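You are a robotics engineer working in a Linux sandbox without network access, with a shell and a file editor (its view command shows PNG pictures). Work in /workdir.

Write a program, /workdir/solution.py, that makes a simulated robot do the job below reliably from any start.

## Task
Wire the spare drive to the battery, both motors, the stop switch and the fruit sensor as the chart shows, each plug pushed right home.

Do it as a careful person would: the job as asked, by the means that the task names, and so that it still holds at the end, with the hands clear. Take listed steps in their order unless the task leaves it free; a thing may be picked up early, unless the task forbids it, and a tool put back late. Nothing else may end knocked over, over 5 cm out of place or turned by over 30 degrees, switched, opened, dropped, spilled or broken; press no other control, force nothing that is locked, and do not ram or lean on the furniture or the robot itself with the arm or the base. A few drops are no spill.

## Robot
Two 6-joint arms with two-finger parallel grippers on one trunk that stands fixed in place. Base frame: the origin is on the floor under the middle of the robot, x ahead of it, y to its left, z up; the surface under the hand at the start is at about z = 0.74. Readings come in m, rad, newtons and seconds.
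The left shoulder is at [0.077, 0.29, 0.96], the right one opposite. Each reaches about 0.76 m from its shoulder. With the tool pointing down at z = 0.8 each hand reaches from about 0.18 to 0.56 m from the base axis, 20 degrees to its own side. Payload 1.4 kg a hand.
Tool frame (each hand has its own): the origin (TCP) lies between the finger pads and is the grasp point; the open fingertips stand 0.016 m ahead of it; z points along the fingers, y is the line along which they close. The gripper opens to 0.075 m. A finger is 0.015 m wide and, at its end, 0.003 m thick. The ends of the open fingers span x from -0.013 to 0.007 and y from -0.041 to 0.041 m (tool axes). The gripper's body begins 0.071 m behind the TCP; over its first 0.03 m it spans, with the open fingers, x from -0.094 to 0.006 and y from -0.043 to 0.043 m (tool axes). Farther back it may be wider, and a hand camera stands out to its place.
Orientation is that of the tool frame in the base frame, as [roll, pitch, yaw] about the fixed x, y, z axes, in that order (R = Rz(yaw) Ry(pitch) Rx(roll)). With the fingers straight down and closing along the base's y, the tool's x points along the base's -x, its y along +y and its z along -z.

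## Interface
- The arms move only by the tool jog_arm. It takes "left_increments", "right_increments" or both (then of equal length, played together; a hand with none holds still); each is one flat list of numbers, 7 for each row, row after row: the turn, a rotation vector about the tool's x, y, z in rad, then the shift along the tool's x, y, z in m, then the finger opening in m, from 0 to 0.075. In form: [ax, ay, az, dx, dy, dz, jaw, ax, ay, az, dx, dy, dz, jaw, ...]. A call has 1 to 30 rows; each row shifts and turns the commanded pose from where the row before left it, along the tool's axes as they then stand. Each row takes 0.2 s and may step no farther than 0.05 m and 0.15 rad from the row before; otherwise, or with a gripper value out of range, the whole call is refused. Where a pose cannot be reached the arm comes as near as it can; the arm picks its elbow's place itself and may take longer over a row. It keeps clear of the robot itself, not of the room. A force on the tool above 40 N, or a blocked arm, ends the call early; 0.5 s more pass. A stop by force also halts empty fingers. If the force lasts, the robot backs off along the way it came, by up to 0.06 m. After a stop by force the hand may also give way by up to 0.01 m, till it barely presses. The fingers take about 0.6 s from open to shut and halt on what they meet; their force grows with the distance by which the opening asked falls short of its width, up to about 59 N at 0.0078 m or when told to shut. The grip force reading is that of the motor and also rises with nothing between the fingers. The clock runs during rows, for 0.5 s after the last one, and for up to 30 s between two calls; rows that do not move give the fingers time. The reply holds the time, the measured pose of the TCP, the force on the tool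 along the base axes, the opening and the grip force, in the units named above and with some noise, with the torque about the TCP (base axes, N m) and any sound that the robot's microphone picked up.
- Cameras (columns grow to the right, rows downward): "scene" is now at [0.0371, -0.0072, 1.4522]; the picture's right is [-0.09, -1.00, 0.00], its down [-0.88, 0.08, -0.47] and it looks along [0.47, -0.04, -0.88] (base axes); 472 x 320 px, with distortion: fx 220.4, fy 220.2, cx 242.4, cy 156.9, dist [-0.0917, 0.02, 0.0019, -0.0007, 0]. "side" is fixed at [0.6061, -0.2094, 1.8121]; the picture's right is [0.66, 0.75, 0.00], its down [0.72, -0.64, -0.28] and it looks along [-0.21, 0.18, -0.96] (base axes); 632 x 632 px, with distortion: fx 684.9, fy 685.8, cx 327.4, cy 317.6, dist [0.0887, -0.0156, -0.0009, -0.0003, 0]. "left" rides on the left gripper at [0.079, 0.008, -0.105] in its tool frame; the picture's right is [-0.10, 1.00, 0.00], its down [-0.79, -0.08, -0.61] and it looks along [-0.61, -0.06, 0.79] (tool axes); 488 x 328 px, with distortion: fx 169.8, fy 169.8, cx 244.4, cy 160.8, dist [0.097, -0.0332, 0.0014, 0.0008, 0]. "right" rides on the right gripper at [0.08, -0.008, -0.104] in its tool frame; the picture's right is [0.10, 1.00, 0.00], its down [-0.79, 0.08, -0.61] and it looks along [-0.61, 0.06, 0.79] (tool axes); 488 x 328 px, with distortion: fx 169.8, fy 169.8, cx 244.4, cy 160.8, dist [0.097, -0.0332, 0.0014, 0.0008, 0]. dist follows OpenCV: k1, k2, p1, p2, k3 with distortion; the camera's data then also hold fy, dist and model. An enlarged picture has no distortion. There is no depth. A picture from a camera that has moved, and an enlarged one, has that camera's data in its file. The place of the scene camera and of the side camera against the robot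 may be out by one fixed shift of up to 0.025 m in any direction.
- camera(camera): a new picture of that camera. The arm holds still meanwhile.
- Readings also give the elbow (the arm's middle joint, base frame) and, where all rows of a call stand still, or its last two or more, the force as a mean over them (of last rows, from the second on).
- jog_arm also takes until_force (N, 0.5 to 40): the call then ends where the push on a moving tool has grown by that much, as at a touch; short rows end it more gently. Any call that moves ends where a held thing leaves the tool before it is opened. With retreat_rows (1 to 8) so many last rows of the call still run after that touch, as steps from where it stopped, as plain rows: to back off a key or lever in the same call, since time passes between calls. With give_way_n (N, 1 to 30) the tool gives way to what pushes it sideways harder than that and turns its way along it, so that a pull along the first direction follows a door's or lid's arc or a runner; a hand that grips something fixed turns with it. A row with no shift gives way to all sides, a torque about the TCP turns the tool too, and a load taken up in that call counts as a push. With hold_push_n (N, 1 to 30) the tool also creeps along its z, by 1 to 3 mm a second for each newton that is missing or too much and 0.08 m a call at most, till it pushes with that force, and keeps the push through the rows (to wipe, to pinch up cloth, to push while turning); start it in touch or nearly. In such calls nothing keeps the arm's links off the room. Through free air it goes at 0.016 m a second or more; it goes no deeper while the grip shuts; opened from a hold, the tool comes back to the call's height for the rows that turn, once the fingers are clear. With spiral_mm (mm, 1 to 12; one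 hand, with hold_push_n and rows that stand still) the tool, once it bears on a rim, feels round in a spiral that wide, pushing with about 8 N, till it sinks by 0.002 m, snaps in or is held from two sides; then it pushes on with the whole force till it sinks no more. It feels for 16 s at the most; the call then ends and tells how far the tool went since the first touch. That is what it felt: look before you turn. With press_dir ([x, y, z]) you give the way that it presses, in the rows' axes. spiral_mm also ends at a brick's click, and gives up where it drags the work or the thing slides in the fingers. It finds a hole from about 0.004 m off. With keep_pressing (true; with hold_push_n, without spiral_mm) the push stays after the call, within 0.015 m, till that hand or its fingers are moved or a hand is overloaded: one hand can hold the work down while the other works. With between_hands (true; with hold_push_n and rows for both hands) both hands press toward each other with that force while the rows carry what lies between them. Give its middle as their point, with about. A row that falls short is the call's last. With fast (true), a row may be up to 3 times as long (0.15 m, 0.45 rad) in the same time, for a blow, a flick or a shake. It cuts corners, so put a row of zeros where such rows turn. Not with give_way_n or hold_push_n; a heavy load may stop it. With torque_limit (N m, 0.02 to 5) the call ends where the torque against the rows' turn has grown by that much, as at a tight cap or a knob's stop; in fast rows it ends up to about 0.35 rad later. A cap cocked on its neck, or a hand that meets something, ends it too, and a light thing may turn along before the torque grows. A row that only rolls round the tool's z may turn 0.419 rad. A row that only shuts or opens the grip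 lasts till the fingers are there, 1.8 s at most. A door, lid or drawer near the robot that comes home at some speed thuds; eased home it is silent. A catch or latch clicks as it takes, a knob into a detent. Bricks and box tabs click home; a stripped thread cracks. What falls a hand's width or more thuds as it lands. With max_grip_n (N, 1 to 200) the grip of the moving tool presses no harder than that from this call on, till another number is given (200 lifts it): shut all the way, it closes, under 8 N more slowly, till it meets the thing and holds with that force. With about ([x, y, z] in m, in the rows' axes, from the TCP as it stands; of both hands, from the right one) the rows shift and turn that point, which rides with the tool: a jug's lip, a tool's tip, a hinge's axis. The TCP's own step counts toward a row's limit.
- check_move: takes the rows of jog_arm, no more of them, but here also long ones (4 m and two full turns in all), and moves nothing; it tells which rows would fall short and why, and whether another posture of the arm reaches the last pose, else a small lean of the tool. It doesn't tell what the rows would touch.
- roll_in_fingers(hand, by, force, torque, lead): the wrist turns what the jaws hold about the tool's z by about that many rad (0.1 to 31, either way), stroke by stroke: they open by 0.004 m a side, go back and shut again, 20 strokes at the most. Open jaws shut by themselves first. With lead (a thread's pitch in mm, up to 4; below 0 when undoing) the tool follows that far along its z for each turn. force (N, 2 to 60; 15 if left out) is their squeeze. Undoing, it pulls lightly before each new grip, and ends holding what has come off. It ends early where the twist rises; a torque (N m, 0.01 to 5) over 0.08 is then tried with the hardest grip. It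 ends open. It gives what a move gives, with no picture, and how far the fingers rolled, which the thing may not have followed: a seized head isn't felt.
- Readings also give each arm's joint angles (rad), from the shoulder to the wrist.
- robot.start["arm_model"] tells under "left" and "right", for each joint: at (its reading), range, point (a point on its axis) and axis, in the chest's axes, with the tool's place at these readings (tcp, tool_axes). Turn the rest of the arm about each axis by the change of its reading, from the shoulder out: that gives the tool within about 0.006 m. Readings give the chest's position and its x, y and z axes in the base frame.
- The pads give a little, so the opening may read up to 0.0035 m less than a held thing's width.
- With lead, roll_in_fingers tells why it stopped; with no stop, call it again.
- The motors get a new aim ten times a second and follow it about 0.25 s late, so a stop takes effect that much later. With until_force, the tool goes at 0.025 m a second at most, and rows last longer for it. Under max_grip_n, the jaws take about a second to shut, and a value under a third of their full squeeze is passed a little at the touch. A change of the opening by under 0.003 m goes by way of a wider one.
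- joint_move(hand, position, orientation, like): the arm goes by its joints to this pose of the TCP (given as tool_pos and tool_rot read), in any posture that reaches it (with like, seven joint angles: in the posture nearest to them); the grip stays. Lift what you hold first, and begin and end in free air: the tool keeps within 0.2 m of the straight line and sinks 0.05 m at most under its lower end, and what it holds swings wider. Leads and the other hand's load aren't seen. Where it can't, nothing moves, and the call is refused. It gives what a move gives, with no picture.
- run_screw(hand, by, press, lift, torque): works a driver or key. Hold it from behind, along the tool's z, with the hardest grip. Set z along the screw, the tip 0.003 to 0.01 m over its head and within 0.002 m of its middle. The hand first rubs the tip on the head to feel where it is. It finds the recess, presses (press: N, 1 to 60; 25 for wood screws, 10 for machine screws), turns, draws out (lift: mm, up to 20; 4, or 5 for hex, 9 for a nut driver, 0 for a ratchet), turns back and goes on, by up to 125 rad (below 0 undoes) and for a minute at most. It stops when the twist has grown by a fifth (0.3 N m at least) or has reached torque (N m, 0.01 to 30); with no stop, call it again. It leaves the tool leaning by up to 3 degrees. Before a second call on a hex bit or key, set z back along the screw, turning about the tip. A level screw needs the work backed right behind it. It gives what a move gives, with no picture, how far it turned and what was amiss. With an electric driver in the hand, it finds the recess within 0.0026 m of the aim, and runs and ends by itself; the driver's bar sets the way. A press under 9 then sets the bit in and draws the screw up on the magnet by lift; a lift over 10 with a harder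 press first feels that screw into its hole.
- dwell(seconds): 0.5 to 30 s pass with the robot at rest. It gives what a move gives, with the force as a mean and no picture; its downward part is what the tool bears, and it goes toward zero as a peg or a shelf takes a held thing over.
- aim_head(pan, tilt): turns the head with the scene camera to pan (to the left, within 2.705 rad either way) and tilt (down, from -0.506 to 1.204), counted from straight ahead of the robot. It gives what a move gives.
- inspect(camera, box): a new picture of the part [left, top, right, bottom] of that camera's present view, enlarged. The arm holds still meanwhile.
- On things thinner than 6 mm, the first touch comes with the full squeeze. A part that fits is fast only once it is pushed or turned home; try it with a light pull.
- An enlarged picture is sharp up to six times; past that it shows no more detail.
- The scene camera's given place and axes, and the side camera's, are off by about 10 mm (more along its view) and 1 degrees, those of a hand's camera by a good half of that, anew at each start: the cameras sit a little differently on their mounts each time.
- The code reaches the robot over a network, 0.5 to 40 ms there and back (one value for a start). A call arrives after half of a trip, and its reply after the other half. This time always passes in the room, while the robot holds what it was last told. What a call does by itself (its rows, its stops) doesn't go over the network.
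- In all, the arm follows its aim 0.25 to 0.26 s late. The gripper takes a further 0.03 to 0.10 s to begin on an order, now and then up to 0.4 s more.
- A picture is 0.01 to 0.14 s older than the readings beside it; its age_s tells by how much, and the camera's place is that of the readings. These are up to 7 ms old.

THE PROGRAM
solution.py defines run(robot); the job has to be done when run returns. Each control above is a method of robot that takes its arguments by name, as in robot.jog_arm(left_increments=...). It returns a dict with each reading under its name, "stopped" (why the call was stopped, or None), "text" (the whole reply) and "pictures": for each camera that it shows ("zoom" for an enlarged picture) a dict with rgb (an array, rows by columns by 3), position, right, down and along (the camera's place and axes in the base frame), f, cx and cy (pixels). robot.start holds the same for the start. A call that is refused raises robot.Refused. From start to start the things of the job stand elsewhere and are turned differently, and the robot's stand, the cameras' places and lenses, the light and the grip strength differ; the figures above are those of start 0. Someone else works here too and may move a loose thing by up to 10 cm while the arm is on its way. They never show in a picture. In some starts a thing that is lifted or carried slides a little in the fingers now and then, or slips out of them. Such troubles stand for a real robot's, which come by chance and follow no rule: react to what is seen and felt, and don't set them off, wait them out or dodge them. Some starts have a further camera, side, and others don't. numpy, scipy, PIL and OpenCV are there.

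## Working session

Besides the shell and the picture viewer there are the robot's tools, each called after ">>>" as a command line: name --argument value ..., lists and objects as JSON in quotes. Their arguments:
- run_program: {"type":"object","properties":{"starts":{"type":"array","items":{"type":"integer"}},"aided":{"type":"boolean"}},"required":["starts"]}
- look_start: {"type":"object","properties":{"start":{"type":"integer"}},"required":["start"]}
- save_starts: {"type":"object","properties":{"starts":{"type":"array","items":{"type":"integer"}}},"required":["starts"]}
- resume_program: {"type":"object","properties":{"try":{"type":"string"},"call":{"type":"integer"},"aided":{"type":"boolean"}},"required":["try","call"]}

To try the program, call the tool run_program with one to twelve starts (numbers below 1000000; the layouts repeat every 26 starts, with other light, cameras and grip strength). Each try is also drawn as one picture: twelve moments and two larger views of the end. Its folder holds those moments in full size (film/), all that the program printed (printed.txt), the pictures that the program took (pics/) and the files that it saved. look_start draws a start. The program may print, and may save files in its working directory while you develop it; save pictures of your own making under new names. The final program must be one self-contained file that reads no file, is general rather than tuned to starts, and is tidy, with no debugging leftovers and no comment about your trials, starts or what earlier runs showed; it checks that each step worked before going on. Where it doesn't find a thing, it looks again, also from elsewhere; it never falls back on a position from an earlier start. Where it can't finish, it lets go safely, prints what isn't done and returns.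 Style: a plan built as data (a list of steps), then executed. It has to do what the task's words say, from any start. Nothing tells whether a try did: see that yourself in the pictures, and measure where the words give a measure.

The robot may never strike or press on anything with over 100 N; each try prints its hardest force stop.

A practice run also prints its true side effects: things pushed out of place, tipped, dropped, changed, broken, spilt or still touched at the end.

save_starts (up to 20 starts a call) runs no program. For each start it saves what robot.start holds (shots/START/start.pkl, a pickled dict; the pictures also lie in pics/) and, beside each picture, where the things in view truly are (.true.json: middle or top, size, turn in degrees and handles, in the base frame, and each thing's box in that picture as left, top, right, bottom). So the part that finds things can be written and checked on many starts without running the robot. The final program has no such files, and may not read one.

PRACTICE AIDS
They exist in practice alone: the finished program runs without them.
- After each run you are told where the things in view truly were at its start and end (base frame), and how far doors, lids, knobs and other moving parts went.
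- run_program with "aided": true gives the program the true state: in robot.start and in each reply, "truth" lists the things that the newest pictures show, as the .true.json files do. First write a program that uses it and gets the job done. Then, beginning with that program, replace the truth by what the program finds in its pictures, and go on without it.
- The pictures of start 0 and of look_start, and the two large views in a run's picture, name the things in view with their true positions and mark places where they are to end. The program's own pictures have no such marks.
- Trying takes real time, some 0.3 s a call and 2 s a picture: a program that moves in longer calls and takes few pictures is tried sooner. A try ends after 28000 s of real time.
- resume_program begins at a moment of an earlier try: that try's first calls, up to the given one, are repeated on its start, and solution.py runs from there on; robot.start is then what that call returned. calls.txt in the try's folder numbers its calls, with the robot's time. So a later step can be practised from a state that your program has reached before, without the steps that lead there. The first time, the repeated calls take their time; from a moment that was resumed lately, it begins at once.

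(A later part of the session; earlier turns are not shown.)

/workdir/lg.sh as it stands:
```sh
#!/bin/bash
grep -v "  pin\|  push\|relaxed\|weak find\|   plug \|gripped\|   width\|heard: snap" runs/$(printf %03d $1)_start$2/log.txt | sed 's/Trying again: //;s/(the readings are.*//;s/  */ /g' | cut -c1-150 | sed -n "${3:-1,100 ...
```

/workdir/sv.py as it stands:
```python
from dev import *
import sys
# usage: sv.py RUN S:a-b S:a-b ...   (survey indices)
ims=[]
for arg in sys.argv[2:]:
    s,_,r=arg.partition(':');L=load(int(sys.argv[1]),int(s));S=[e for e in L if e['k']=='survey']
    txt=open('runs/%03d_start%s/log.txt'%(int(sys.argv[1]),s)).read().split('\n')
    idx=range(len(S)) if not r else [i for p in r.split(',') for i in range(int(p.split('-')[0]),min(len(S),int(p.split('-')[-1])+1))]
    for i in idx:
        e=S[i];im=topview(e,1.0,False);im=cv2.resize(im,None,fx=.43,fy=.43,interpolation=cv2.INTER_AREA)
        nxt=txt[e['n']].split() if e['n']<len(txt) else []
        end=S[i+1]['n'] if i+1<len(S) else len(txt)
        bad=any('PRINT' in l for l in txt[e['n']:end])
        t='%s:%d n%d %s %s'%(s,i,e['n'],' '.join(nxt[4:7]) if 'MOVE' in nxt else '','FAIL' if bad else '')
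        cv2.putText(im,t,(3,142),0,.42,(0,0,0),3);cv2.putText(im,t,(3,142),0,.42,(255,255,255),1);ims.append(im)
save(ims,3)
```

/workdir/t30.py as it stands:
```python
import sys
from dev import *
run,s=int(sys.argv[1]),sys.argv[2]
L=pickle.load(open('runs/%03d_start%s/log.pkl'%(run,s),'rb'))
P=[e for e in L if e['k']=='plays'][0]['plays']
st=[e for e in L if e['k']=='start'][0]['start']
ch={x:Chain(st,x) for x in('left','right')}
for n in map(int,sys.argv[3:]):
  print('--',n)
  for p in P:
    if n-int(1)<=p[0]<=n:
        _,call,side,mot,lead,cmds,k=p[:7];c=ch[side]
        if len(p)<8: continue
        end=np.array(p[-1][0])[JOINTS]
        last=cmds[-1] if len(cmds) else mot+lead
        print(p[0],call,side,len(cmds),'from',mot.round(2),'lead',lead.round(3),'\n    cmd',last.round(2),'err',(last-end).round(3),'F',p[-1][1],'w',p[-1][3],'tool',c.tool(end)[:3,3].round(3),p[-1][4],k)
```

>>> run_program --starts '[20,21,22,23,24,25,26,28,31]'

```text
start 20: the program ran to its end; ended at 637 s after 502 calls; force stops 0; side effects: none; picture: runs/027_start20/film.png
truly, at the start (base frame, m): red lead middle [0.303, 0.093, 0.743]; red plug middle [0.272, 0.323, 0.748], turned -122.0 degrees; red plug middle [0.343, -0.137, 0.748], turned 141.0 degrees; blue lead middle [0.443, -0.232, 0.743]; blue plug middle [0.438, 0.001, 0.748], turned 44.0 degrees; blue plug middle [0.449, -0.464, 0.748], turned 125.0 degrees; yellow lead middle [0.339, -0.148, 0.743]; yellow plug middle [0.381, 0.08, 0.748], turned 96.0 degrees; yellow plug middle [0.323, -0.38, 0.748], turned 137.0 degrees; white lead middle [0.36, -0.255, 0.743]; white plug middle [0.37, -0.023, 0.748], turned 72.0 degrees; white plug middle [0.348, -0.488, 0.748], turned 55.0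 degrees; green lead middle [0.344, 0.134, 0.744]; green plug middle [0.409, 0.357, 0.748], turned 131.0 degrees; green plug middle [0.285, -0.09, 0.748], turned -66.0 degrees
truly, at the end (base frame, m): red lead middle [0.356, 0.16, 0.76]; red plug middle [0.469, 0.051, 0.78], turned -88.0 degrees; red plug middle [0.469, 0.27, 0.78], turned 90.0 degrees; blue lead middle [0.357, 0.052, 0.76]; blue plug middle [0.469, -0.001, 0.78], turned -71.0 degrees; blue plug middle [0.469, 0.149, 0.78], turned 88.0 degrees; yellow lead middle [0.355, -0.153, 0.758]; yellow plug middle [0.469, -0.248, 0.781], turned -163.0 degrees; yellow plug middle [0.469, -0.051, 0.779], turned -151.0 degrees; white lead middle [0.359, -0.224, 0.763]; white plug middle [0.469, -0.345, 0.781], turned 90.0 degrees; white plug middle [0.469, -0.101, 0.78], turned -68.0 degrees; green lead middle [0.366, -0.292, 0.765]; green plug middle [0.469, -0.434, 0.78], turned 86.0 degrees; green plug middle [0.469, -0.151, 0.78], turned -79.0 degrees
moves RRBBgYYWWGG cpu 44 calls 502 ['All ten plugs are home.']

start 21: the program ran to its end; ended at 775 s after 596 calls; force stops 2, the hardest at 40 N; side effects: none; picture: runs/027_start21/film.png
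truly, at the start (base frame, m): red lead middle [0.398, 0.177, 0.747]; red plug middle [0.358, 0.406, 0.748], turned 110.0 degrees; red plug middle [0.447, -0.049, 0.752], turned -70.0 degrees; blue lead middle [0.512, -0.183, 0.743]; blue plug middle [0.492, 0.049, 0.748], turned 48.0 degrees; blue plug middle [0.532, -0.415, 0.748], turned 129.0 degrees; yellow lead middle [0.361, -0.037, 0.744]; yellow plug middle [0.36, 0.196, 0.748], turned 40.0 degrees; yellow plug middle [0.374, -0.269, 0.748], turned 154.0 degrees; white lead middle [0.383, -0.141, 0.743]; white plug middle [0.329, 0.084, 0.748], turned -61.0 degrees; white plug middle [0.436, -0.367, 0.748], turned -64.0 degrees; green lead middle [0.435, 0.223, 0.743]; green plug middle [0.432, 0.456, 0.748], turned 52.0 degrees; green plug middle [0.439, -0.01, 0.748], turned -83.0 degrees
truly, at the end (base frame, m): red lead middle [0.406, 0.265, 0.76]; red plug middle [0.519, 0.151, 0.78], turned -86.0 degrees; red plug middle [0.519, 0.37, 0.78], turned 90.0 degrees; blue lead middle [0.413, 0.188, 0.759]; blue plug middle [0.519, 0.099, 0.78], turned -68.0 degrees; blue plug middle [0.519, 0.248, 0.78], turned 91.0 degrees; yellow lead middle [0.405, -0.049, 0.76]; yellow plug middle [0.52, 0.05, 0.78], turned -101.0 degrees; yellow plug middle [0.519, -0.149, 0.78], turned -87.0 degrees; white lead middle [0.409, -0.125, 0.763]; white plug middle [0.519, -0.245, 0.781], turned 90.0 degrees; white plug middle [0.519, -0.001, 0.78], turned -95.0 degrees; green lead middle [0.416, -0.193, 0.765]; green plug middle [0.519, -0.335, 0.781], turned 90.0 degrees; green plug middle [0.519, -0.051, 0.78], turned -95.0 degrees
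moves RRbBBbbBgYYWWGG cpu 51 calls 596 ['Trying again: stopped in row 3 (left hand): t', 'Trying again: stopped in row 3 (left hand): t', 'All ten plugs are home.']

start 22: the program ran to its end; ended at 749 s after 583 calls; force stops 0; side effects: none; picture: runs/027_start22/film.png
truly, at the start (base frame, m): red lead middle [0.396, 0.174, 0.743]; red plug middle [0.39, 0.406, 0.748], turned 133.0 degrees; red plug middle [0.401, -0.059, 0.748], turned 98.0 degrees; blue lead middle [0.491, -0.155, 0.743]; blue plug middle [0.474, 0.077, 0.748], turned 47.0 degrees; blue plug middle [0.509, -0.388, 0.748], turned 128.0 degrees; yellow lead middle [0.359, -0.155, 0.743]; yellow plug middle [0.368, 0.076, 0.748], turned -113.0 degrees; yellow plug middle [0.349, -0.388, 0.748], turned -103.0 degrees; white lead middle [0.393, -0.095, 0.749]; white plug middle [0.304, 0.115, 0.748], turned -8.0 degrees; white plug middle [0.399, -0.317, 0.748], turned 107.0 degrees; green lead middle [0.463, 0.179, 0.743]; green plug middle [0.46, 0.412, 0.748], turned 65.0 degrees; green plug middle [0.466, -0.053, 0.748], turned 69.0 degrees
truly, at the end (base frame, m): red lead middle [0.406, 0.211, 0.76]; red plug middle [0.519, 0.101, 0.779], turned -70.0 degrees; red plug middle [0.519, 0.32, 0.78], turned 90.0 degrees; blue lead middle [0.409, 0.1, 0.759]; blue plug middle [0.519, 0.049, 0.78], turned 30.0 degrees; blue plug middle [0.519, 0.198, 0.78], turned 90.0 degrees; yellow lead middle [0.404, -0.094, 0.76]; yellow plug middle [0.519, -0.199, 0.78], turned 92.0 degrees; yellow plug middle [0.52, 0.0, 0.78], turned 78.0 degrees; white lead middle [0.409, -0.175, 0.763]; white plug middle [0.519, -0.295, 0.781], turned 90.0 degrees; white plug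 middle [0.519, -0.051, 0.78], turned -95.0 degrees; green lead middle [0.416, -0.243, 0.765]; green plug middle [0.519, -0.385, 0.781], turned 90.0 degrees; green plug middle [0.519, -0.101, 0.78], turned -93.0 degrees
moves RRbBBgYYWWGG cpu 45 calls 583 ['All ten plugs are home.']

start 23: the program ran to its end; ended at 777 s after 615 calls; force stops 0; side effects: none; picture: runs/027_start23/film.png
truly, at the start (base frame, m): red lead middle [0.312, 0.074, 0.743]; red plug middle [0.28, 0.304, 0.748], turned 145.0 degrees; red plug middle [0.343, -0.157, 0.748], turned 61.0 degrees; blue lead middle [0.428, -0.156, 0.743]; blue plug middle [0.447, 0.076, 0.748], turned 46.0 degrees; blue plug middle [0.405, -0.388, 0.748], turned 116.0 degrees; yellow lead middle [0.305, -0.315, 0.743]; yellow plug middle [0.281, -0.084, 0.748], turned 116.0 degrees; yellow plug middle [0.329, -0.547, 0.748], turned 153.0 degrees; white lead middle [0.383, -0.296, 0.743]; white plug middle [0.361, -0.064, 0.748], turned 88.0 degrees; white plug middle [0.405, -0.528, 0.748], turned 57.0 degrees; green lead middle [0.396, 0.08, 0.743]; green plug middle [0.381, 0.312, 0.748], turned 87.0 degrees; green plug middle [0.41, -0.152, 0.748], turned 88.0 degrees; wiring chart middle [0.717, -0.197, 0.873], turned -89.0 degrees
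truly, at the end (base frame, m): red lead middle [0.358, 0.108, 0.759]; red plug middle [0.469, 0.22, 0.78], turned -90.0 degrees; red plug middle [0.468, 0.001, 0.78], turned 87.0 degrees; blue lead middle [0.349, 0.029, 0.759]; blue plug middle [0.469, 0.099, 0.78], turned -91.0 degrees; blue plug middle [0.469, -0.049, 0.78], turned 85.0 degrees; yellow lead middle [0.354, -0.197, 0.759]; yellow plug middle [0.469, -0.101, 0.78], turned 101.0 degrees; yellow plug middle [0.469, -0.298, 0.78], turned -90.0 degrees; white lead middle [0.36, -0.278, 0.76]; white plug middle [0.469, -0.395, 0.781], turned 174.0 degrees; white plug middle [0.469, -0.151, 0.78], turned -57.0 degrees; green lead middle [0.367, -0.343, 0.762]; green plug middle [0.469, -0.484, 0.781], turned 88.0 degrees; green plug middle [0.469, -0.201, 0.78], turned -68.0 degrees
moves RRbBbBgYYWWWGG cpu 51 calls 615 ['Trying again: stopped in row 9 (right hand): ', 'All ten plugs are home.']

start 24: the program ran to its end; ended at 893 s after 646 calls; force stops 0; side effects: none; picture: runs/027_start24/film.png
truly, at the start (base frame, m): red lead middle [0.309, 0.033, 0.743]; red plug middle [0.362, 0.259, 0.748], turned -102.0 degrees; red plug middle [0.263, -0.195, 0.748], turned 87.0 degrees; blue lead middle [0.442, -0.16, 0.743]; blue plug middle [0.456, 0.072, 0.748], turned 40.0 degrees; blue plug middle [0.428, -0.393, 0.748], turned 120.0 degrees; yellow lead middle [0.292, -0.208, 0.745]; yellow plug middle [0.256, 0.021, 0.748], turned -109.0 degrees; yellow plug middle [0.323, -0.438, 0.748], turned -41.0 degrees; white lead middle [0.376, -0.105, 0.743]; white plug middle [0.385, 0.127, 0.748], turned 166.0 degrees; white plug middle [0.383, -0.337, 0.748], turned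 -66.0 degrees; green lead middle [0.352, 0.133, 0.744]; green plug middle [0.302, 0.36, 0.748], turned -44.0 degrees; green plug middle [0.409, -0.093, 0.748], turned -76.0 degrees
truly, at the end (base frame, m): red lead middle [0.359, 0.153, 0.76]; red plug middle [0.469, 0.049, 0.78], turned -65.0 degrees; red plug middle [0.47, 0.27, 0.78], turned 90.0 degrees; blue lead middle [0.355, 0.054, 0.761]; blue plug middle [0.469, -0.001, 0.779], turned 95.0 degrees; blue plug middle [0.469, 0.148, 0.78], turned -89.0 degrees; yellow lead middle [0.354, -0.149, 0.759]; yellow plug middle [0.469, -0.248, 0.78], turned 91.0 degrees; yellow plug middle [0.469, -0.05, 0.779], turned -116.0 degrees; white lead middle [0.359, -0.225, 0.764]; white plug middle [0.469, -0.345, 0.781], turned 90.0 degrees; white plug middle [0.469, -0.101, 0.78], turned -69.0 degrees; green lead middle [0.366, -0.291, 0.766]; green plug middle [0.469, -0.434, 0.781], turned 87.0 degrees; green plug middle [0.469, -0.151, 0.78], turned 32.0 degrees
moves RRbBBBBBbBBwgYYWWGG cpu 58 calls 646 ['left arm falls short.', 'left arm falls short.', 'left arm falls short.', 'left arm falls short.', 'left arm falls short.', 'All ten plugs are home.']

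start 25: the program ran to its end; ended at 706 s after 549 calls; force stops 0; side effects: none; picture: runs/027_start25/film.png
truly, at the start (base frame, m): red lead middle [0.342, 0.138, 0.744]; red plug middle [0.361, 0.367, 0.748], turned -91.0 degrees; red plug middle [0.339, -0.094, 0.748], turned -48.0 degrees; blue lead middle [0.439, -0.152, 0.743]; blue plug middle [0.456, 0.08, 0.748], turned 39.0 degrees; blue plug middle [0.423, -0.385, 0.748], turned 120.0 degrees; yellow lead middle [0.307, -0.088, 0.743]; yellow plug middle [0.297, 0.145, 0.748], turned 102.0 degrees; yellow plug middle [0.316, -0.32, 0.748], turned -161.0 degrees; white lead middle [0.411, -0.078, 0.743]; white plug middle [0.434, 0.154, 0.748], turned 77.0 degrees; white plug middle [0.388, -0.309, 0.748], turned 46.0 degrees; green lead middle [0.343, 0.211, 0.743]; green plug middle [0.391, 0.437, 0.748], turned -78.0 degrees; green plug middle [0.283, -0.013, 0.748], turned -113.0 degrees
truly, at the end (base frame, m): red lead middle [0.358, 0.264, 0.759]; red plug middle [0.47, 0.37, 0.78], turned -173.0 degrees; red plug middle [0.469, 0.151, 0.78], turned 46.0 degrees; blue lead middle [0.352, 0.175, 0.76]; blue plug middle [0.469, 0.1, 0.78], turned 152.0 degrees; blue plug middle [0.469, 0.248, 0.78], turned 89.0 degrees; yellow lead middle [0.354, -0.052, 0.759]; yellow plug middle [0.469, -0.149, 0.78], turned 93.0 degrees; yellow plug middle [0.468, 0.049, 0.78], turned -88.0 degrees; white lead middle [0.359, -0.125, 0.763]; white plug middle [0.469, -0.245, 0.78], turned 90.0 degrees; white plug middle [0.469, -0.001, 0.78], turned -80.0 degrees; green lead middle [0.367, -0.193, 0.766]; green plug middle [0.469, -0.335, 0.781], turned 90.0 degrees;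 green plug middle [0.469, -0.051, 0.781], turned -46.0 degrees
moves RRBBggYYWWGG cpu 44 calls 549 ['All ten plugs are home.']

start 26: the program ran to its end; ended at 682 s after 537 calls; force stops 0; side effects: none; picture: runs/027_start26/film.png
truly, at the start (base frame, m): red lead middle [0.282, 0.125, 0.743]; red plug middle [0.293, 0.357, 0.748], turned 135.0 degrees; red plug middle [0.271, -0.108, 0.748], turned 51.0 degrees; blue lead middle [0.432, -0.202, 0.743]; blue plug middle [0.451, 0.03, 0.748], turned 39.0 degrees; blue plug middle [0.414, -0.434, 0.748], turned 119.0 degrees; yellow lead middle [0.285, -0.085, 0.743]; yellow plug middle [0.304, 0.147, 0.748], turned 105.0 degrees; yellow plug middle [0.266, -0.317, 0.748], turned 143.0 degrees; white lead middle [0.363, -0.215, 0.743]; white plug middle [0.366, 0.018, 0.748], turned 82.0 degrees; white plug middle [0.36, -0.448, 0.748], turned 51.0 degrees; green lead middle [0.422, 0.232, 0.743]; green plug middle [0.439, 0.465, 0.748], turned 60.0 degrees; green plug middle [0.404, 0.0, 0.748], turned 64.0 degrees
truly, at the end (base frame, m): red lead middle [0.356, 0.214, 0.761]; red plug middle [0.469, 0.101, 0.78], turned -98.0 degrees; red plug middle [0.47, 0.32, 0.78], turned 90.0 degrees; blue lead middle [0.351, 0.118, 0.761]; blue plug middle [0.469, 0.051, 0.78], turned -96.0 degrees; blue plug middle [0.469, 0.199, 0.78], turned 87.0 degrees; yellow lead middle [0.354, -0.098, 0.759]; yellow plug middle [0.469, -0.198, 0.78], turned 91.0 degrees; yellow plug middle [0.469, -0.001, 0.78], turned -90.0 degrees; white lead middle [0.36, -0.173, 0.761]; white plug middle [0.469, -0.295, 0.781], turned 90.0 degrees; white plug middle [0.469, -0.049, 0.779], turned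 -159.0 degrees; green lead middle [0.367, -0.243, 0.766]; green plug middle [0.469, -0.385, 0.781], turned 90.0 degrees; green plug middle [0.469, -0.101, 0.781], turned -65.0 degrees
moves RRBBgYYWWGG cpu 43 calls 537 ['All ten plugs are home.']

start 28: the program ran to its end; ended at 934 s after 733 calls; force stops 1, the hardest at 64 N; side effects: none; picture: runs/027_start28/film.png
truly, at the start (base frame, m): red lead middle [0.311, 0.096, 0.743]; red plug middle [0.347, 0.326, 0.748], turned 129.0 degrees; red plug middle [0.274, -0.134, 0.748], turned 45.0 degrees; blue lead middle [0.432, -0.252, 0.743]; blue plug middle [0.428, -0.019, 0.748], turned 44.0 degrees; blue plug middle [0.436, -0.484, 0.748], turned 125.0 degrees; yellow lead middle [0.3, -0.283, 0.743]; yellow plug middle [0.3, -0.05, 0.748], turned 110.0 degrees; yellow plug middle [0.301, -0.515, 0.748], turned 147.0 degrees; white lead middle [0.367, -0.308, 0.743]; white plug middle [0.37, -0.075, 0.748], turned 81.0 degrees; white plug middle [0.363, -0.541, 0.748], turned 50.0 degrees; green lead middle [0.426, 0.071, 0.743]; green plug middle [0.449, 0.303, 0.748], turned 59.0 degrees; green plug middle [0.403, -0.16, 0.748], turned 63.0 degrees; wiring chart middle [0.728, -0.176, 0.873], turned -91.0 degrees
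truly, at the end (base frame, m): red lead middle [0.356, 0.108, 0.76]; red plug middle [0.469, 0.0, 0.779], turned 22.0 degrees; red plug middle [0.469, 0.22, 0.78], turned 91.0 degrees; blue lead middle [0.366, -0.016, 0.761]; blue plug middle [0.47, -0.051, 0.78], turned 91.0 degrees; blue plug middle [0.469, 0.098, 0.78], turned 91.0 degrees; yellow lead middle [0.355, -0.201, 0.762]; yellow plug middle [0.469, -0.101, 0.78], turned 92.0 degrees; yellow plug middle [0.469, -0.298, 0.78], turned -2.0 degrees; white lead middle [0.405, -0.302, 0.776]; white plug middle [0.469, -0.395, 0.78], turned -91.0 degrees; white plug middle [0.47, -0.15, 0.78], turned 154.0 degrees; green lead middle [0.368, -0.341, 0.763]; green plug middle [0.469, -0.485, 0.781], turned 89.0 degrees; green plug middle [0.469, -0.201, 0.78], turned -58.0 degrees
moves RRbBBgYYYwWWWGG cpu 58 calls 733 ['Trying again: stopped in row 3 (right hand): ', 'right arm falls short.', 'white plug does not enter the stop switch.', 'All ten plugs are home.']

start 31: the program ran to its end; ended at 898 s after 682 calls; force stops 2, the hardest at 40 N; side effects: none; picture: runs/027_start31/film.png
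truly, at the start (base frame, m): red lead middle [0.348, 0.158, 0.743]; red plug middle [0.363, 0.39, 0.748], turned 134.0 degrees; red plug middle [0.332, -0.074, 0.748], turned 50.0 degrees; blue lead middle [0.496, -0.166, 0.743]; blue plug middle [0.485, 0.066, 0.748], turned 46.0 degrees; blue plug middle [0.507, -0.399, 0.748], turned 127.0 degrees; yellow lead middle [0.354, -0.166, 0.743]; yellow plug middle [0.369, 0.067, 0.748], turned 106.0 degrees; yellow plug middle [0.34, -0.398, 0.748], turned 144.0 degrees; white lead middle [0.429, -0.198, 0.743]; white plug middle [0.428, 0.035, 0.748], turned 82.0 degrees; white plug middle [0.428, -0.43, 0.748], turned 51.0 degrees; green lead middle [0.515, 0.208, 0.743]; green plug middle [0.534, 0.438, 0.748], turned 49.0 degrees; green plug middle [0.509, -0.025, 0.748], turned 62.0 degrees
truly, at the end (base frame, m): red lead middle [0.406, 0.21, 0.761]; red plug middle [0.519, 0.101, 0.78], turned -11.0 degrees; red plug middle [0.519, 0.32, 0.78], turned 90.0 degrees; blue lead middle [0.4, 0.128, 0.759]; blue plug middle [0.519, 0.05, 0.78], turned -26.0 degrees; blue plug middle [0.519, 0.199, 0.78], turned 88.0 degrees; yellow lead middle [0.407, -0.112, 0.757]; yellow plug middle [0.519, -0.199, 0.78], turned 94.0 degrees; yellow plug middle [0.52, 0.0, 0.78], turned 109.0 degrees; white lead middle [0.418, -0.191, 0.767]; white plug middle [0.519, -0.051, 0.78], turned 93.0 degrees; white plug middle [0.519, -0.295, 0.781], turned -14.0 degrees; green lead middle [0.417, -0.239, 0.765]; green plug middle [0.519, -0.101, 0.78], turned 93.0 degrees; green plug middle [0.519, -0.385, 0.781], turned -19.0 degrees
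moves RRBBgggYYWWWWWWGG cpu 55 calls 682 ['Trying again: stopped in row 1 (right hand): ', 'Trying again: stopped in row 3 (right hand): ', 'All ten plugs are home.']
```

```bash
cd /workdir; for s in 21 23 24 28 31; do echo "== $s"; grep -v "  pin\|  push\|relaxed\|weak find\|gripped\|heard: snap\|^[0-9]* survey\|aloft F" runs/027_start$s/log.txt | grep -B5 "PRINT Trying" | grep -v "PRINT Trying again: stopped" | sed 's/  */ /g;s/(the readings are.*//;s/; the commanded.*//;s/, approached as far as the arm can//' | cut -c1-175; done
```

```text
== 21
64 MOVE call 230 insert left blue [ -6 -8 67 -125 424 8] cov [14] grasp 3.9 -> X motor [ 75 -120 200] None
65 plug [ -0.2 -0.1 68.5 -124.1 425.5 7.1] tool z 88.4
66 plug [ -0.2 0.1 68. -123.5 423.4 7.9] tool z 53.7
67 plug [ 0. 0.2 68. -123.7 424. 8.1] tool z 38.1
68 TEXT stopped in row 3 (left hand): the force on the tool passed its limit at 40 N 
73 MOVE call 249 lay_down left blue [ -6 -8 67 -125 425 8] cov [14] grasp 4.9 -> None [ 75 -120 200] None
74 plug [ 0.2 0.3 68.2 -123.6 423.5 7.1] tool z 84.7
75 plug [ 0.8 0.5 68.5 -122.9 423.4 7.7] tool z 51.1
76 plug [ 0.9 0.4 68.6 -123.9 423.5 7.7] tool z 39.1
77 TEXT stopped in row 3 (left hand): the force on the tool passed its limit at 40 N 
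== 23
154 plug [ -14.3 8.4 -63.1 -103.5 -406.5 9.1] tool z 54.0
155 plug [ -14.2 8.4 -63.1 -103.8 -407.1 9.2] tool z 41.1
156 width 0.0202
158 TEXT heard: thud
159 TEXT stopped in row 9 (right hand): the held thing left the tool
== 24
43 plug [ -2.5 1.8 -94.1 -57.5 -345.8 7.6] tool z 50.0
44 plug [ -0.8 0.1 -93.4 -57. -345.3 8.1] tool z 38.1
45 width 0.015
49 MOVE call 201 insert left blue [ -9 -11 44 -165 -28 8] cov [] grasp 0.8 -> X port [ -75 -140 80] [ 0 -458 -120 480]
50 TEXT left hand out of reach: row 28 (row 28: the arm would meet the robot's body; short by 0.03 m and 0.0 rad)
51 PRINT Trying again: the left arm falls short.
55 MOVE call 210 insert left blue [ -9 -12 44 -165 -28 8] cov [] grasp 1.5 -> X port [ -75 -140 80] [ 0 -458 -120 480]
56 plug [ 0. -0. 42.9 -162.6 -29.2 12.9] tool z 86.7
57 TEXT left hand out of reach: row 1 (row 1: the arm would meet the robot's body; short by 0.006 m and 0.017 rad)
58 PRINT Trying again: the left arm falls short.
62 MOVE call 222 insert left blue [ -10 -12 44 -165 -28 8] cov [] grasp 1.9 -> X port [ -75 -140 80] [ 0 -458 -120 480]
63 TEXT left hand out of reach: row 27 (row 27: the arm would meet the robot's body; short by 0.018 m and 0.0 rad)
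64 PRINT Trying again: the left arm falls short.
68 MOVE call 231 insert left blue [ -10 -12 44 -165 -28 8] cov [] grasp 2.2 -> X port [ -75 -140 80] [ 0 -458 -120 480]
69 plug [ -9.3 -4.8 39.4 -158.3 -25.9 11. ] tool z 91.2
70 plug [ -0.1 0.4 42.7 -163.8 -28.8 13.1] tool z 55.4
71 TEXT left hand out of reach: row 1 (row 1: the arm would meet the robot's body; short by 0.009 m and 0.0 rad)
72 PRINT Trying again: the left arm falls short.
73 TEXT left hand out of reach: row 1 (row 1: the arm would meet the robot's body; short by 0.015 m and 0.07 rad)
77 MOVE call 247 insert left blue [ -9 -11 43 -165 -28 8] cov [] grasp 3.0 -> X port [ -75 -140 80] [ 0 -458 -120 480]
78 TEXT left hand out of reach: row 26 (row 26: the arm would meet the robot's body; short by 0.006 m and 0.0 rad)
79 PRINT Trying again: the left arm falls short.
== 28
92 plug [ -1.2 -0.1 -89.9 -183.4 -418.5 10.4] tool z 53.3
93 plug [ -0.7 -0.3 -89.6 -183.3 -418.2 10.5] tool z 39.3
94 width 0.015
98 TEXT heard: thud
99 TEXT stopped in row 3 (right hand): the force on the tool passed its limit at 64 N 
--
150 plug [ -6.2 -2.8 -108.7 -166.6 -527.7 10.6] tool z 84.8
151 plug [ -5.8 -2.4 -107.7 -164. -524.6 11.7] tool z 53.7
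152 plug [ -4.8 -3.1 -107.5 -163.7 -523.9 12.2] tool z 39.2
153 width 0.0148
167 TEXT right hand out of reach: row 1 (row 1: the arm can't take that pose from this posture; short by 0.0 m and 0.052 rad)
168 PRINT Trying again: the right arm falls short.
--
174 width 0.0148
193 NO ENTRY
210 NO ENTRY
227 NO ENTRY
244 NO ENTRY
245 PRINT Trying again: the white plug does not enter the stop switch.
== 31
81 MOVE call 270 lay_down right green [ 6 -11 -34 -130 85 8] cov [] grasp 2.2 -> None [ -90 -150 -520] [ 0 492 -140 10]
82 plug [ -0.9 -0.2 -33. -125.7 84.3 9.1] tool z 87.2
83 plug [ -0.1 0.1 -32.7 -128.2 85.5 11.4] tool z 53.7
84 plug [ 0.8 -0.1 -33.4 -129.4 85.3 10.5] tool z 46.0
85 TEXT stopped in row 1 (right hand): the force on the tool passed its limit at 40 N 
--
153 MOVE call 436 insert right white [ -8 1 -74 -116 -435 8] cov [] grasp 1.2 -> STOP port [ 90 -110 -80] [ 0 -434 -100 -480]
154 plug [ -1.5 -0.5 -72.8 -115.6 -435.7 7. ] tool z 87.8
155 plug [ -1.1 -0.4 -72.9 -115.4 -435.7 8.6] tool z 50.8
156 plug [ -0.9 0.1 -72.8 -115.6 -435.6 8.6] tool z 36.8
157 TEXT stopped in row 3 (right hand): the force on the tool passed its limit at 40 N 
```

```bash
cd /workdir && ./lg.sh 27 31 | grep -v survey | sed -n 8,32p; ./lg.sh 27 28 | grep -v survey | sed -n 11,32p;  python sv.py 27 21:4-6 23:10-11 24:2-3 28:6-12 31:4-6,9-14
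```

```text
56 MOVE call 206 insert left blue [ -8 -10 69 -124 427 8] cov [14] grasp 0.0 -> X motor [ 75 -110 200] None
73 MOVE call 246 lay_down left green [-10 -8 72 0 439 7] cov [] grasp 2.0 -> None [ -15 -120 100] [ 58 496 -150 520]
79 aloft F [1.8 1. 2.4]
81 MOVE call 270 lay_down right green [ 6 -11 -34 -130 85 8] cov [] grasp 2.2 -> None [ -90 -150 -520] [ 0 492 -140 10]
85 TEXT stopped in row 1 (right hand): the force on the tool passed its limit at 40 N 
86 PRINT stopped in row 1 (right hand): the force on the tool passed its limit at 40 N 
88 MOVE call 290 lay_down right green [ 8 -10 -35 -118 84 8] cov [24] grasp 2.2 -> None [ -90 -150 -520] [ 0 490 -140 10]
94 aloft F [1.7 1.8 2.4]
96 MOVE call 317 insert right yellow [ -9 -5 -98 -195 -399 8] cov [] grasp 0.0 -> Y port [ 90 -130 -20] [ 0 -208 -100 -500]
102 aloft F [-2.4 1.2 -3. ]
114 MOVE call 360 insert right yellow [ 2 -14 -90 -95 -423 8] cov [] grasp 1.5 -> Y motor [ -75 -80 -240] None
131 MOVE call 394 insert right white [ -10 2 -82 -115 -387 8] cov [] grasp 0.8 -> STOP port [ 90 -110 -80] [ 0 -388 -100 -480]
137 aloft F [-1.8 0.5 -3.6]
153 MOVE call 436 insert right white [ -8 1 -74 -116 -435 8] cov [] grasp 1.2 -> STOP port [ 90 -110 -80] [ 0 -434 -100 -480]
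157 TEXT stopped in row 3 (right hand): the force on the tool passed its limit at 40 N 
158 PRINT stopped in row 3 (right hand): the force on the tool passed its limit at 40 N 
162 MOVE call 451 insert right white [ -9 0 -74 -116 -435 8] cov [] grasp 1.5 -> STOP port [ 90 -110 -80] [ 0 -434 -100 -480]
168 TEXT heard: pop
169 aloft F [-2.1 2. -3.4]
183 MOVE call 489 insert right white [ -5 -1 -90 -86 -424 8] cov [] grasp 0.0 -> STOP port [ 90 -110 -80] [ 0 -424 -100 -480]
189 TEXT heard: pop
190 aloft F [-1.6 1.8 -3.3]
204 MOVE call 529 insert right white [ -7 1 -93 -49 -405 8] cov [] grasp 0.0 -> STOP port [ 90 -110 -80] [ 0 -406 -100 -480]
210 TEXT heard: pop
211 aloft F [-2.9 2.3 -2.5]
82 MOVE call 280 lay_down right green [ 11 -18 -91 -108 -50 8] cov [] grasp 2.5 -> None [ -90 -80 -480] [ -58 -108 -80 50]
88 aloft F [-1.4 -1.8 -4.4]
90 MOVE call 303 insert right yellow [ 2 6 -89 -184 -418 8] cov [] grasp 0.0 -> Y port [ 60 -120 60] [ -8 -426 -140 -440]
96 aloft F [1.1 0.2 1.4]
98 TEXT heard: thud
99 TEXT stopped in row 3 (right hand): the force on the tool passed its limit at 64 N 
100 PRINT stopped in row 3 (right hand): the force on the tool passed its limit at 64 N 
104 MOVE call 327 insert right yellow [ -1 4 -82 -148 -375 8] cov [] grasp 0.0 -> Y port [ 90 -90 60] [ 0 18 -140 -460]
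110 aloft F [-0.8 1.9 -3.4]
124 MOVE call 369 insert right yellow [ 17 -16 -28 -136 -281 10] cov [] grasp 3.0 -> Y motor [ -90 -90 -260] None
141 MOVE call 408 lay_down right white [ 2 -4 -137 -92 -334 8] cov [] grasp 3.7 -> None [ -90 -160 -520] [ -36 -370 -150 10]
147 aloft F [-1.8 -1.8 -2.8]
149 MOVE call 436 insert right white [ -6 -6 -110 -162 -525 8] cov [] grasp 0.0 -> STOP port [ 90 -140 -80] [ 0 -348 -130 -480]
155 aloft F [-0.2 2.6 -2.6]
167 TEXT right hand out of reach, approached as far as the arm can: row 1 (row 1: the arm can't take that pose from this posture; short by 0.0 m and 0
168 PRINT the right arm falls short.
170 MOVE call 479 insert right white [ -6 -5 -55 -158 -292 8] cov [] grasp 0.8 -> stop switch [ -90 -90 -300] None
193 NO ENTRY
210 NO ENTRY
227 NO ENTRY
244 NO ENTRY
245 PRINT the white plug does not enter the stop switch.
```

View /workdir/v/a.png

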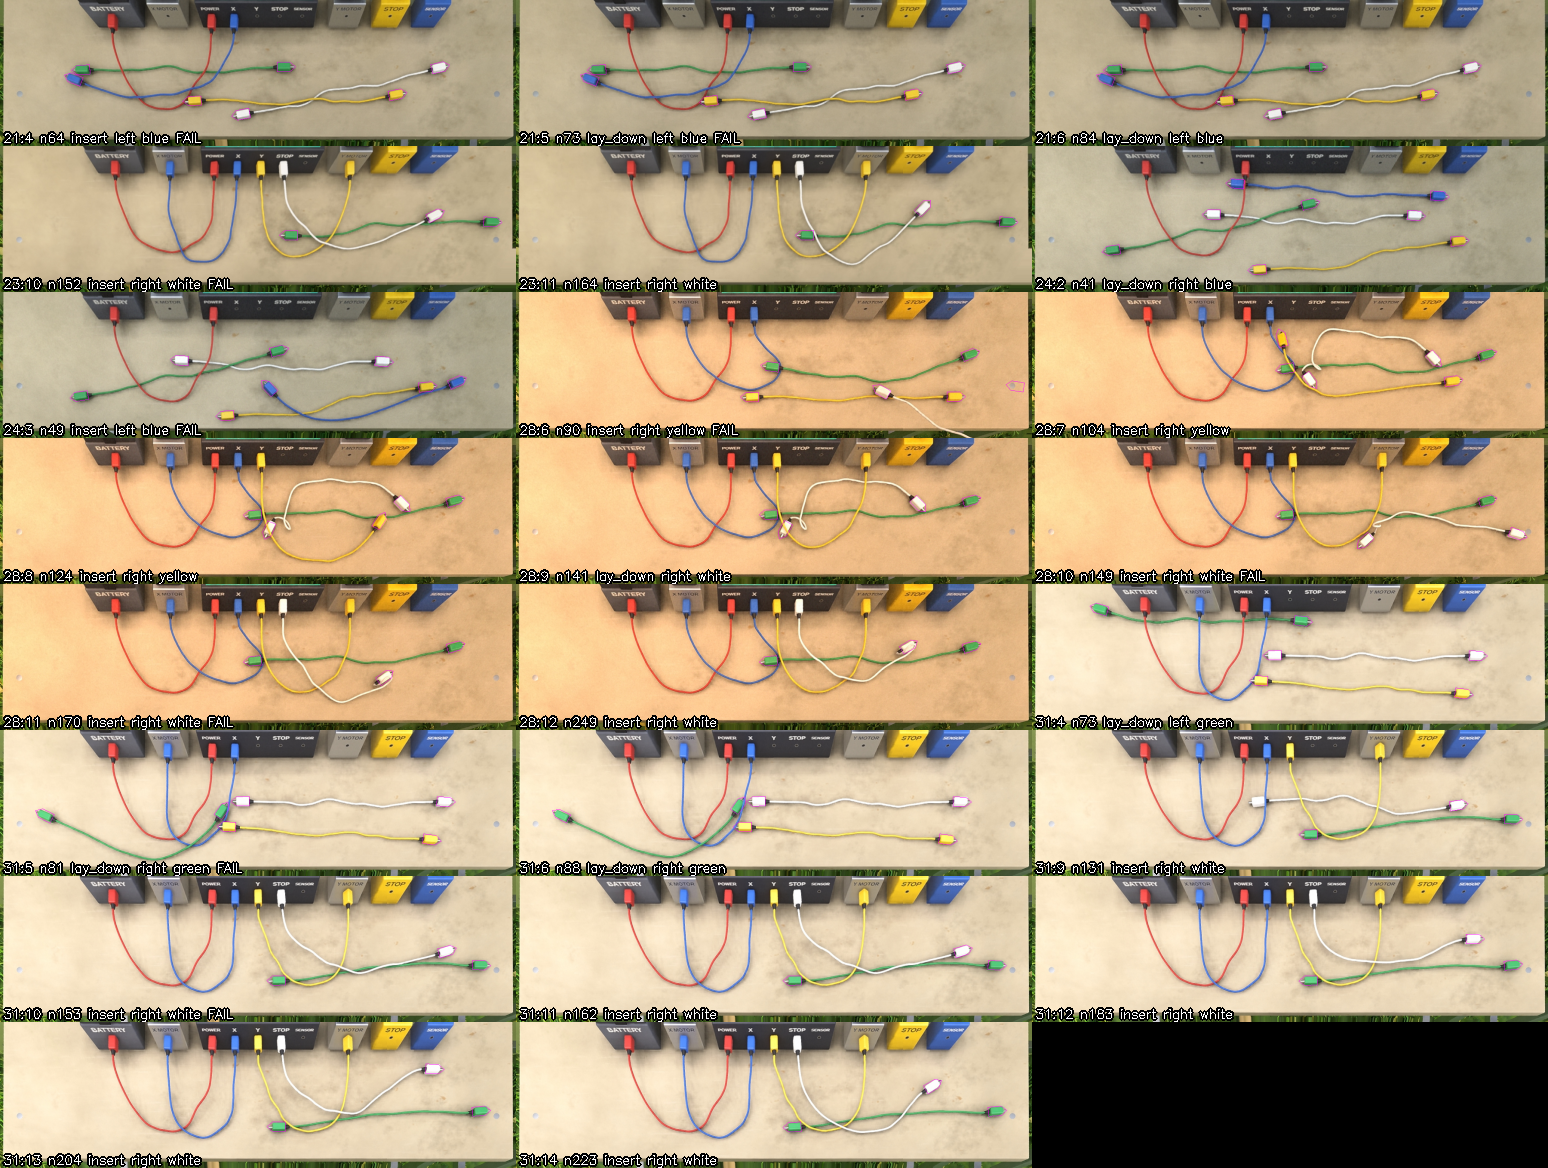

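```bash
cd /workdir && grep -n "weak find" runs/027_start31/log.txt | cut -c1-60 | tr '\n' ';'; echo; sed -n 171,196p runs/027_start28/log.txt | cut -c1-150; sed -n 96,103p runs/027_start28/log.txt | cut -c1-150;python t30.py 27 28 98 | cut -c1-200 | tail -4
```

```text
151:150     weak find 133 white 0.36 0.00 False;152:151     weak find 134 white 0.36 0.00 False;160:159     weak find 146 white 0.36 0.00 False;161:160     weak find 147 white 0.36 0.00 False;181:180     weak find 166 white 0.37 0.00 False;182:181     weak find 167 white 0.36 0.00 False;202:201     weak find 186 white 0.38 0.00 False;203:202     weak find 187 white 0.36 0.00 False;240:239     weak find 230 white 0.43 1.00 True;260:259     weak find 251 white 0.44 1.00 True;278:277     weak find 272 white 0.45 1.00 True;
170 MOVE call 479 insert right white [  -6   -5  -55 -158 -292    8] cov [] grasp 0.8 -> stop switch [ -90  -90 -300] None
171    plug [  -0.3   -0.8  -55.5 -157.5 -294.6    7.9] tool z 84.6
172    plug [  -0.5   -0.3  -55.3 -158.1 -293.7    9.6] tool z 47.5
173    plug [  -3.1    1.2  -55.3 -157.5 -293.    10.2] tool z 39.7
174    width 0.0148
175    gripped 0.0148 [-159.3 -283.4   24.5]
176    pin held [ 1.1 -1.5 -2.3  0.5  0.9 -0.3]
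177    pin face [-29.4  -1.7  -1.9] -> [-30.7  -2.9  -3.1] 2
178     weak find 160 white 0.54 0.63 True
179    pin held [ 1.4 -3.3 -2.6  0.7  0.9 -0.8]
180    pin [-7.8  1.   0.5] -> [-7.4  1.6  0.9] F [-2.9  0.3  0.1] 2
181    pin creep [[-18.5, -1.3, 1.2], [-11.6, 0.4, 0.0], [-7.8, 0.9, -0.7], [-3.7, -1.0, 0.7], [-0.3, -0.4, -0.1], [0.6, -0.6, -1.1]]
182    pin [ 0.6 -0.6 -1.1] -> [ 0.6 -1.  -0.9] F [-4.2  0.7  0.7] 2
183    push [3.  1.2 1. ] 
184    pin [ 2.1 -0.3 -0. ] -> [ 0.8 -0.7 -0.9] F [-7.9 -0.2  1.6] 2
185    push [5.  1.5 1.7] 
186    pin [ 1.9 -0.3 -0.2] -> [ 0.9 -0.7 -0.8] F [-8.5 -1.1  1.5] 2
187    push [7.  2.  2.3] 
188    pin [ 1.7 -0.1 -0.5] -> [ 1.  -0.6 -0.8] F [-13.3  -1.1   0. ] 2
189    push [8.  2.  2.5] 
190    pin [ 1.4 -0.4 -0.5] -> [ 1.1 -0.7 -0.8] F [-14.   -1.4   1.7] 2
191    push [8.  2.1 2.5] 
192    pin [ 1.1 -0.4 -0.9] -> [ 1.  -0.5 -0.8] F [-13.3  -1.6   2.4] 2
193    NO ENTRY
194    pin face [-35.2   5.7  -7.7] -> [-32.2   7.7  -6.7] 2
195     weak find 169 white 0.54 0.70 True
95    gripped 0.015 [-183.4 -408.8   23.5]
96    aloft F [1.1 0.2 1.4]
97    pin held [-0.2  0.5 -0.5 -0.8  0.3 -0.5]
98    TEXT heard: thud
99    TEXT stopped in row 3 (right hand): the force on the tool passed its limit at 64 N (the readings are from after the stop); the commanded pose is
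100 PRINT Trying again: stopped in row 3 (right hand): the force on the tool passed its limit at 64 N (the readings are from after the stop); the comm
101     weak find 84 yellow -0.00 0.00 False
102     weak find 85 yellow 0.06 0.00 False
97 316 right 23 from [-0.71 -0.3   1.61  0.24  1.58  0.02] lead [-0.008 -0.013 -0.003  0.006 -0.018 -0.008] 
    cmd [ 0.68  0.31  2.24 -0.02  1.97  0.58] err [ 0.012  0.007 -0.011 -0.018 -0.003  0.013] F [-1.4, -6.7, 0.6] w 0.015 tool [ 0.389 -0.096  0.824]  {}
98 318 right 2 from [ 0.67  0.31  2.25 -0.01  1.98  0.57] lead [ 0.008  0.013 -0.01  -0.015 -0.003  0.011] 
    cmd [ 0.6   0.5   2.17 -0.16  1.95  0.51] err [-0.04   0.128 -0.064 -0.129 -0.048 -0.022] F [0.5, 0.3, -1.2] w 0.0 tool [ 0.399 -0.105  0.81 ]  {}
```

```bash
cd /workdir && ls && wc -l src/*.py devrun.py && cat mk.sh
```

```text
ba.pkl
ba.py
ba2.pkl
ba2.py
base0.py
dev.py
devrun.py
emb.py
exp1.py
exp10.py
exp2.py
exp3.py
exp4.py
exp5.py
exp6.py
exp7.py
exp8.py
exp9.py
geo1.py
kin.py
kinlib.py
lay.pkl
ld.py
lg.sh
mk.sh
mont.py
pics
q.py
runs
shots
show.py
snaps.py
solution.py
src
src_v1
src_v2
src_v3
src_v4
start0
sv.py
t1.py
t10.py
t11.py
t12.py
t13.py
t14.py
t15.py
t16.py
t17.py
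t18.py
t19.py
t2.pkl
t2.py
t20.py
t21.py
t22.py
t23.py
t24.pkl
t24.py
t25.py
t26.py
t27.py
t28.py
t29.py
t3.py
t30.py
t31.py
t32.py
t33.py
t34.py
t35.py
t4.py
t5.py
t6.py
t7.py
t8.pkl
t8.py
t9.py
v
x1.py
  130 src/a_head.py
  106 src/b_view.py
  131 src/c_row.py
  136 src/c_splug.py
  156 src/d_arm.py
  218 src/e_hand.py
  165 src/f_survey.py
  322 src/g_plan.py
  286 src/h_work.py
   89 devrun.py
 1739 total
#!/bin/bash
cat src/[a-h]_*.py devrun.py $1 > solution.py
```

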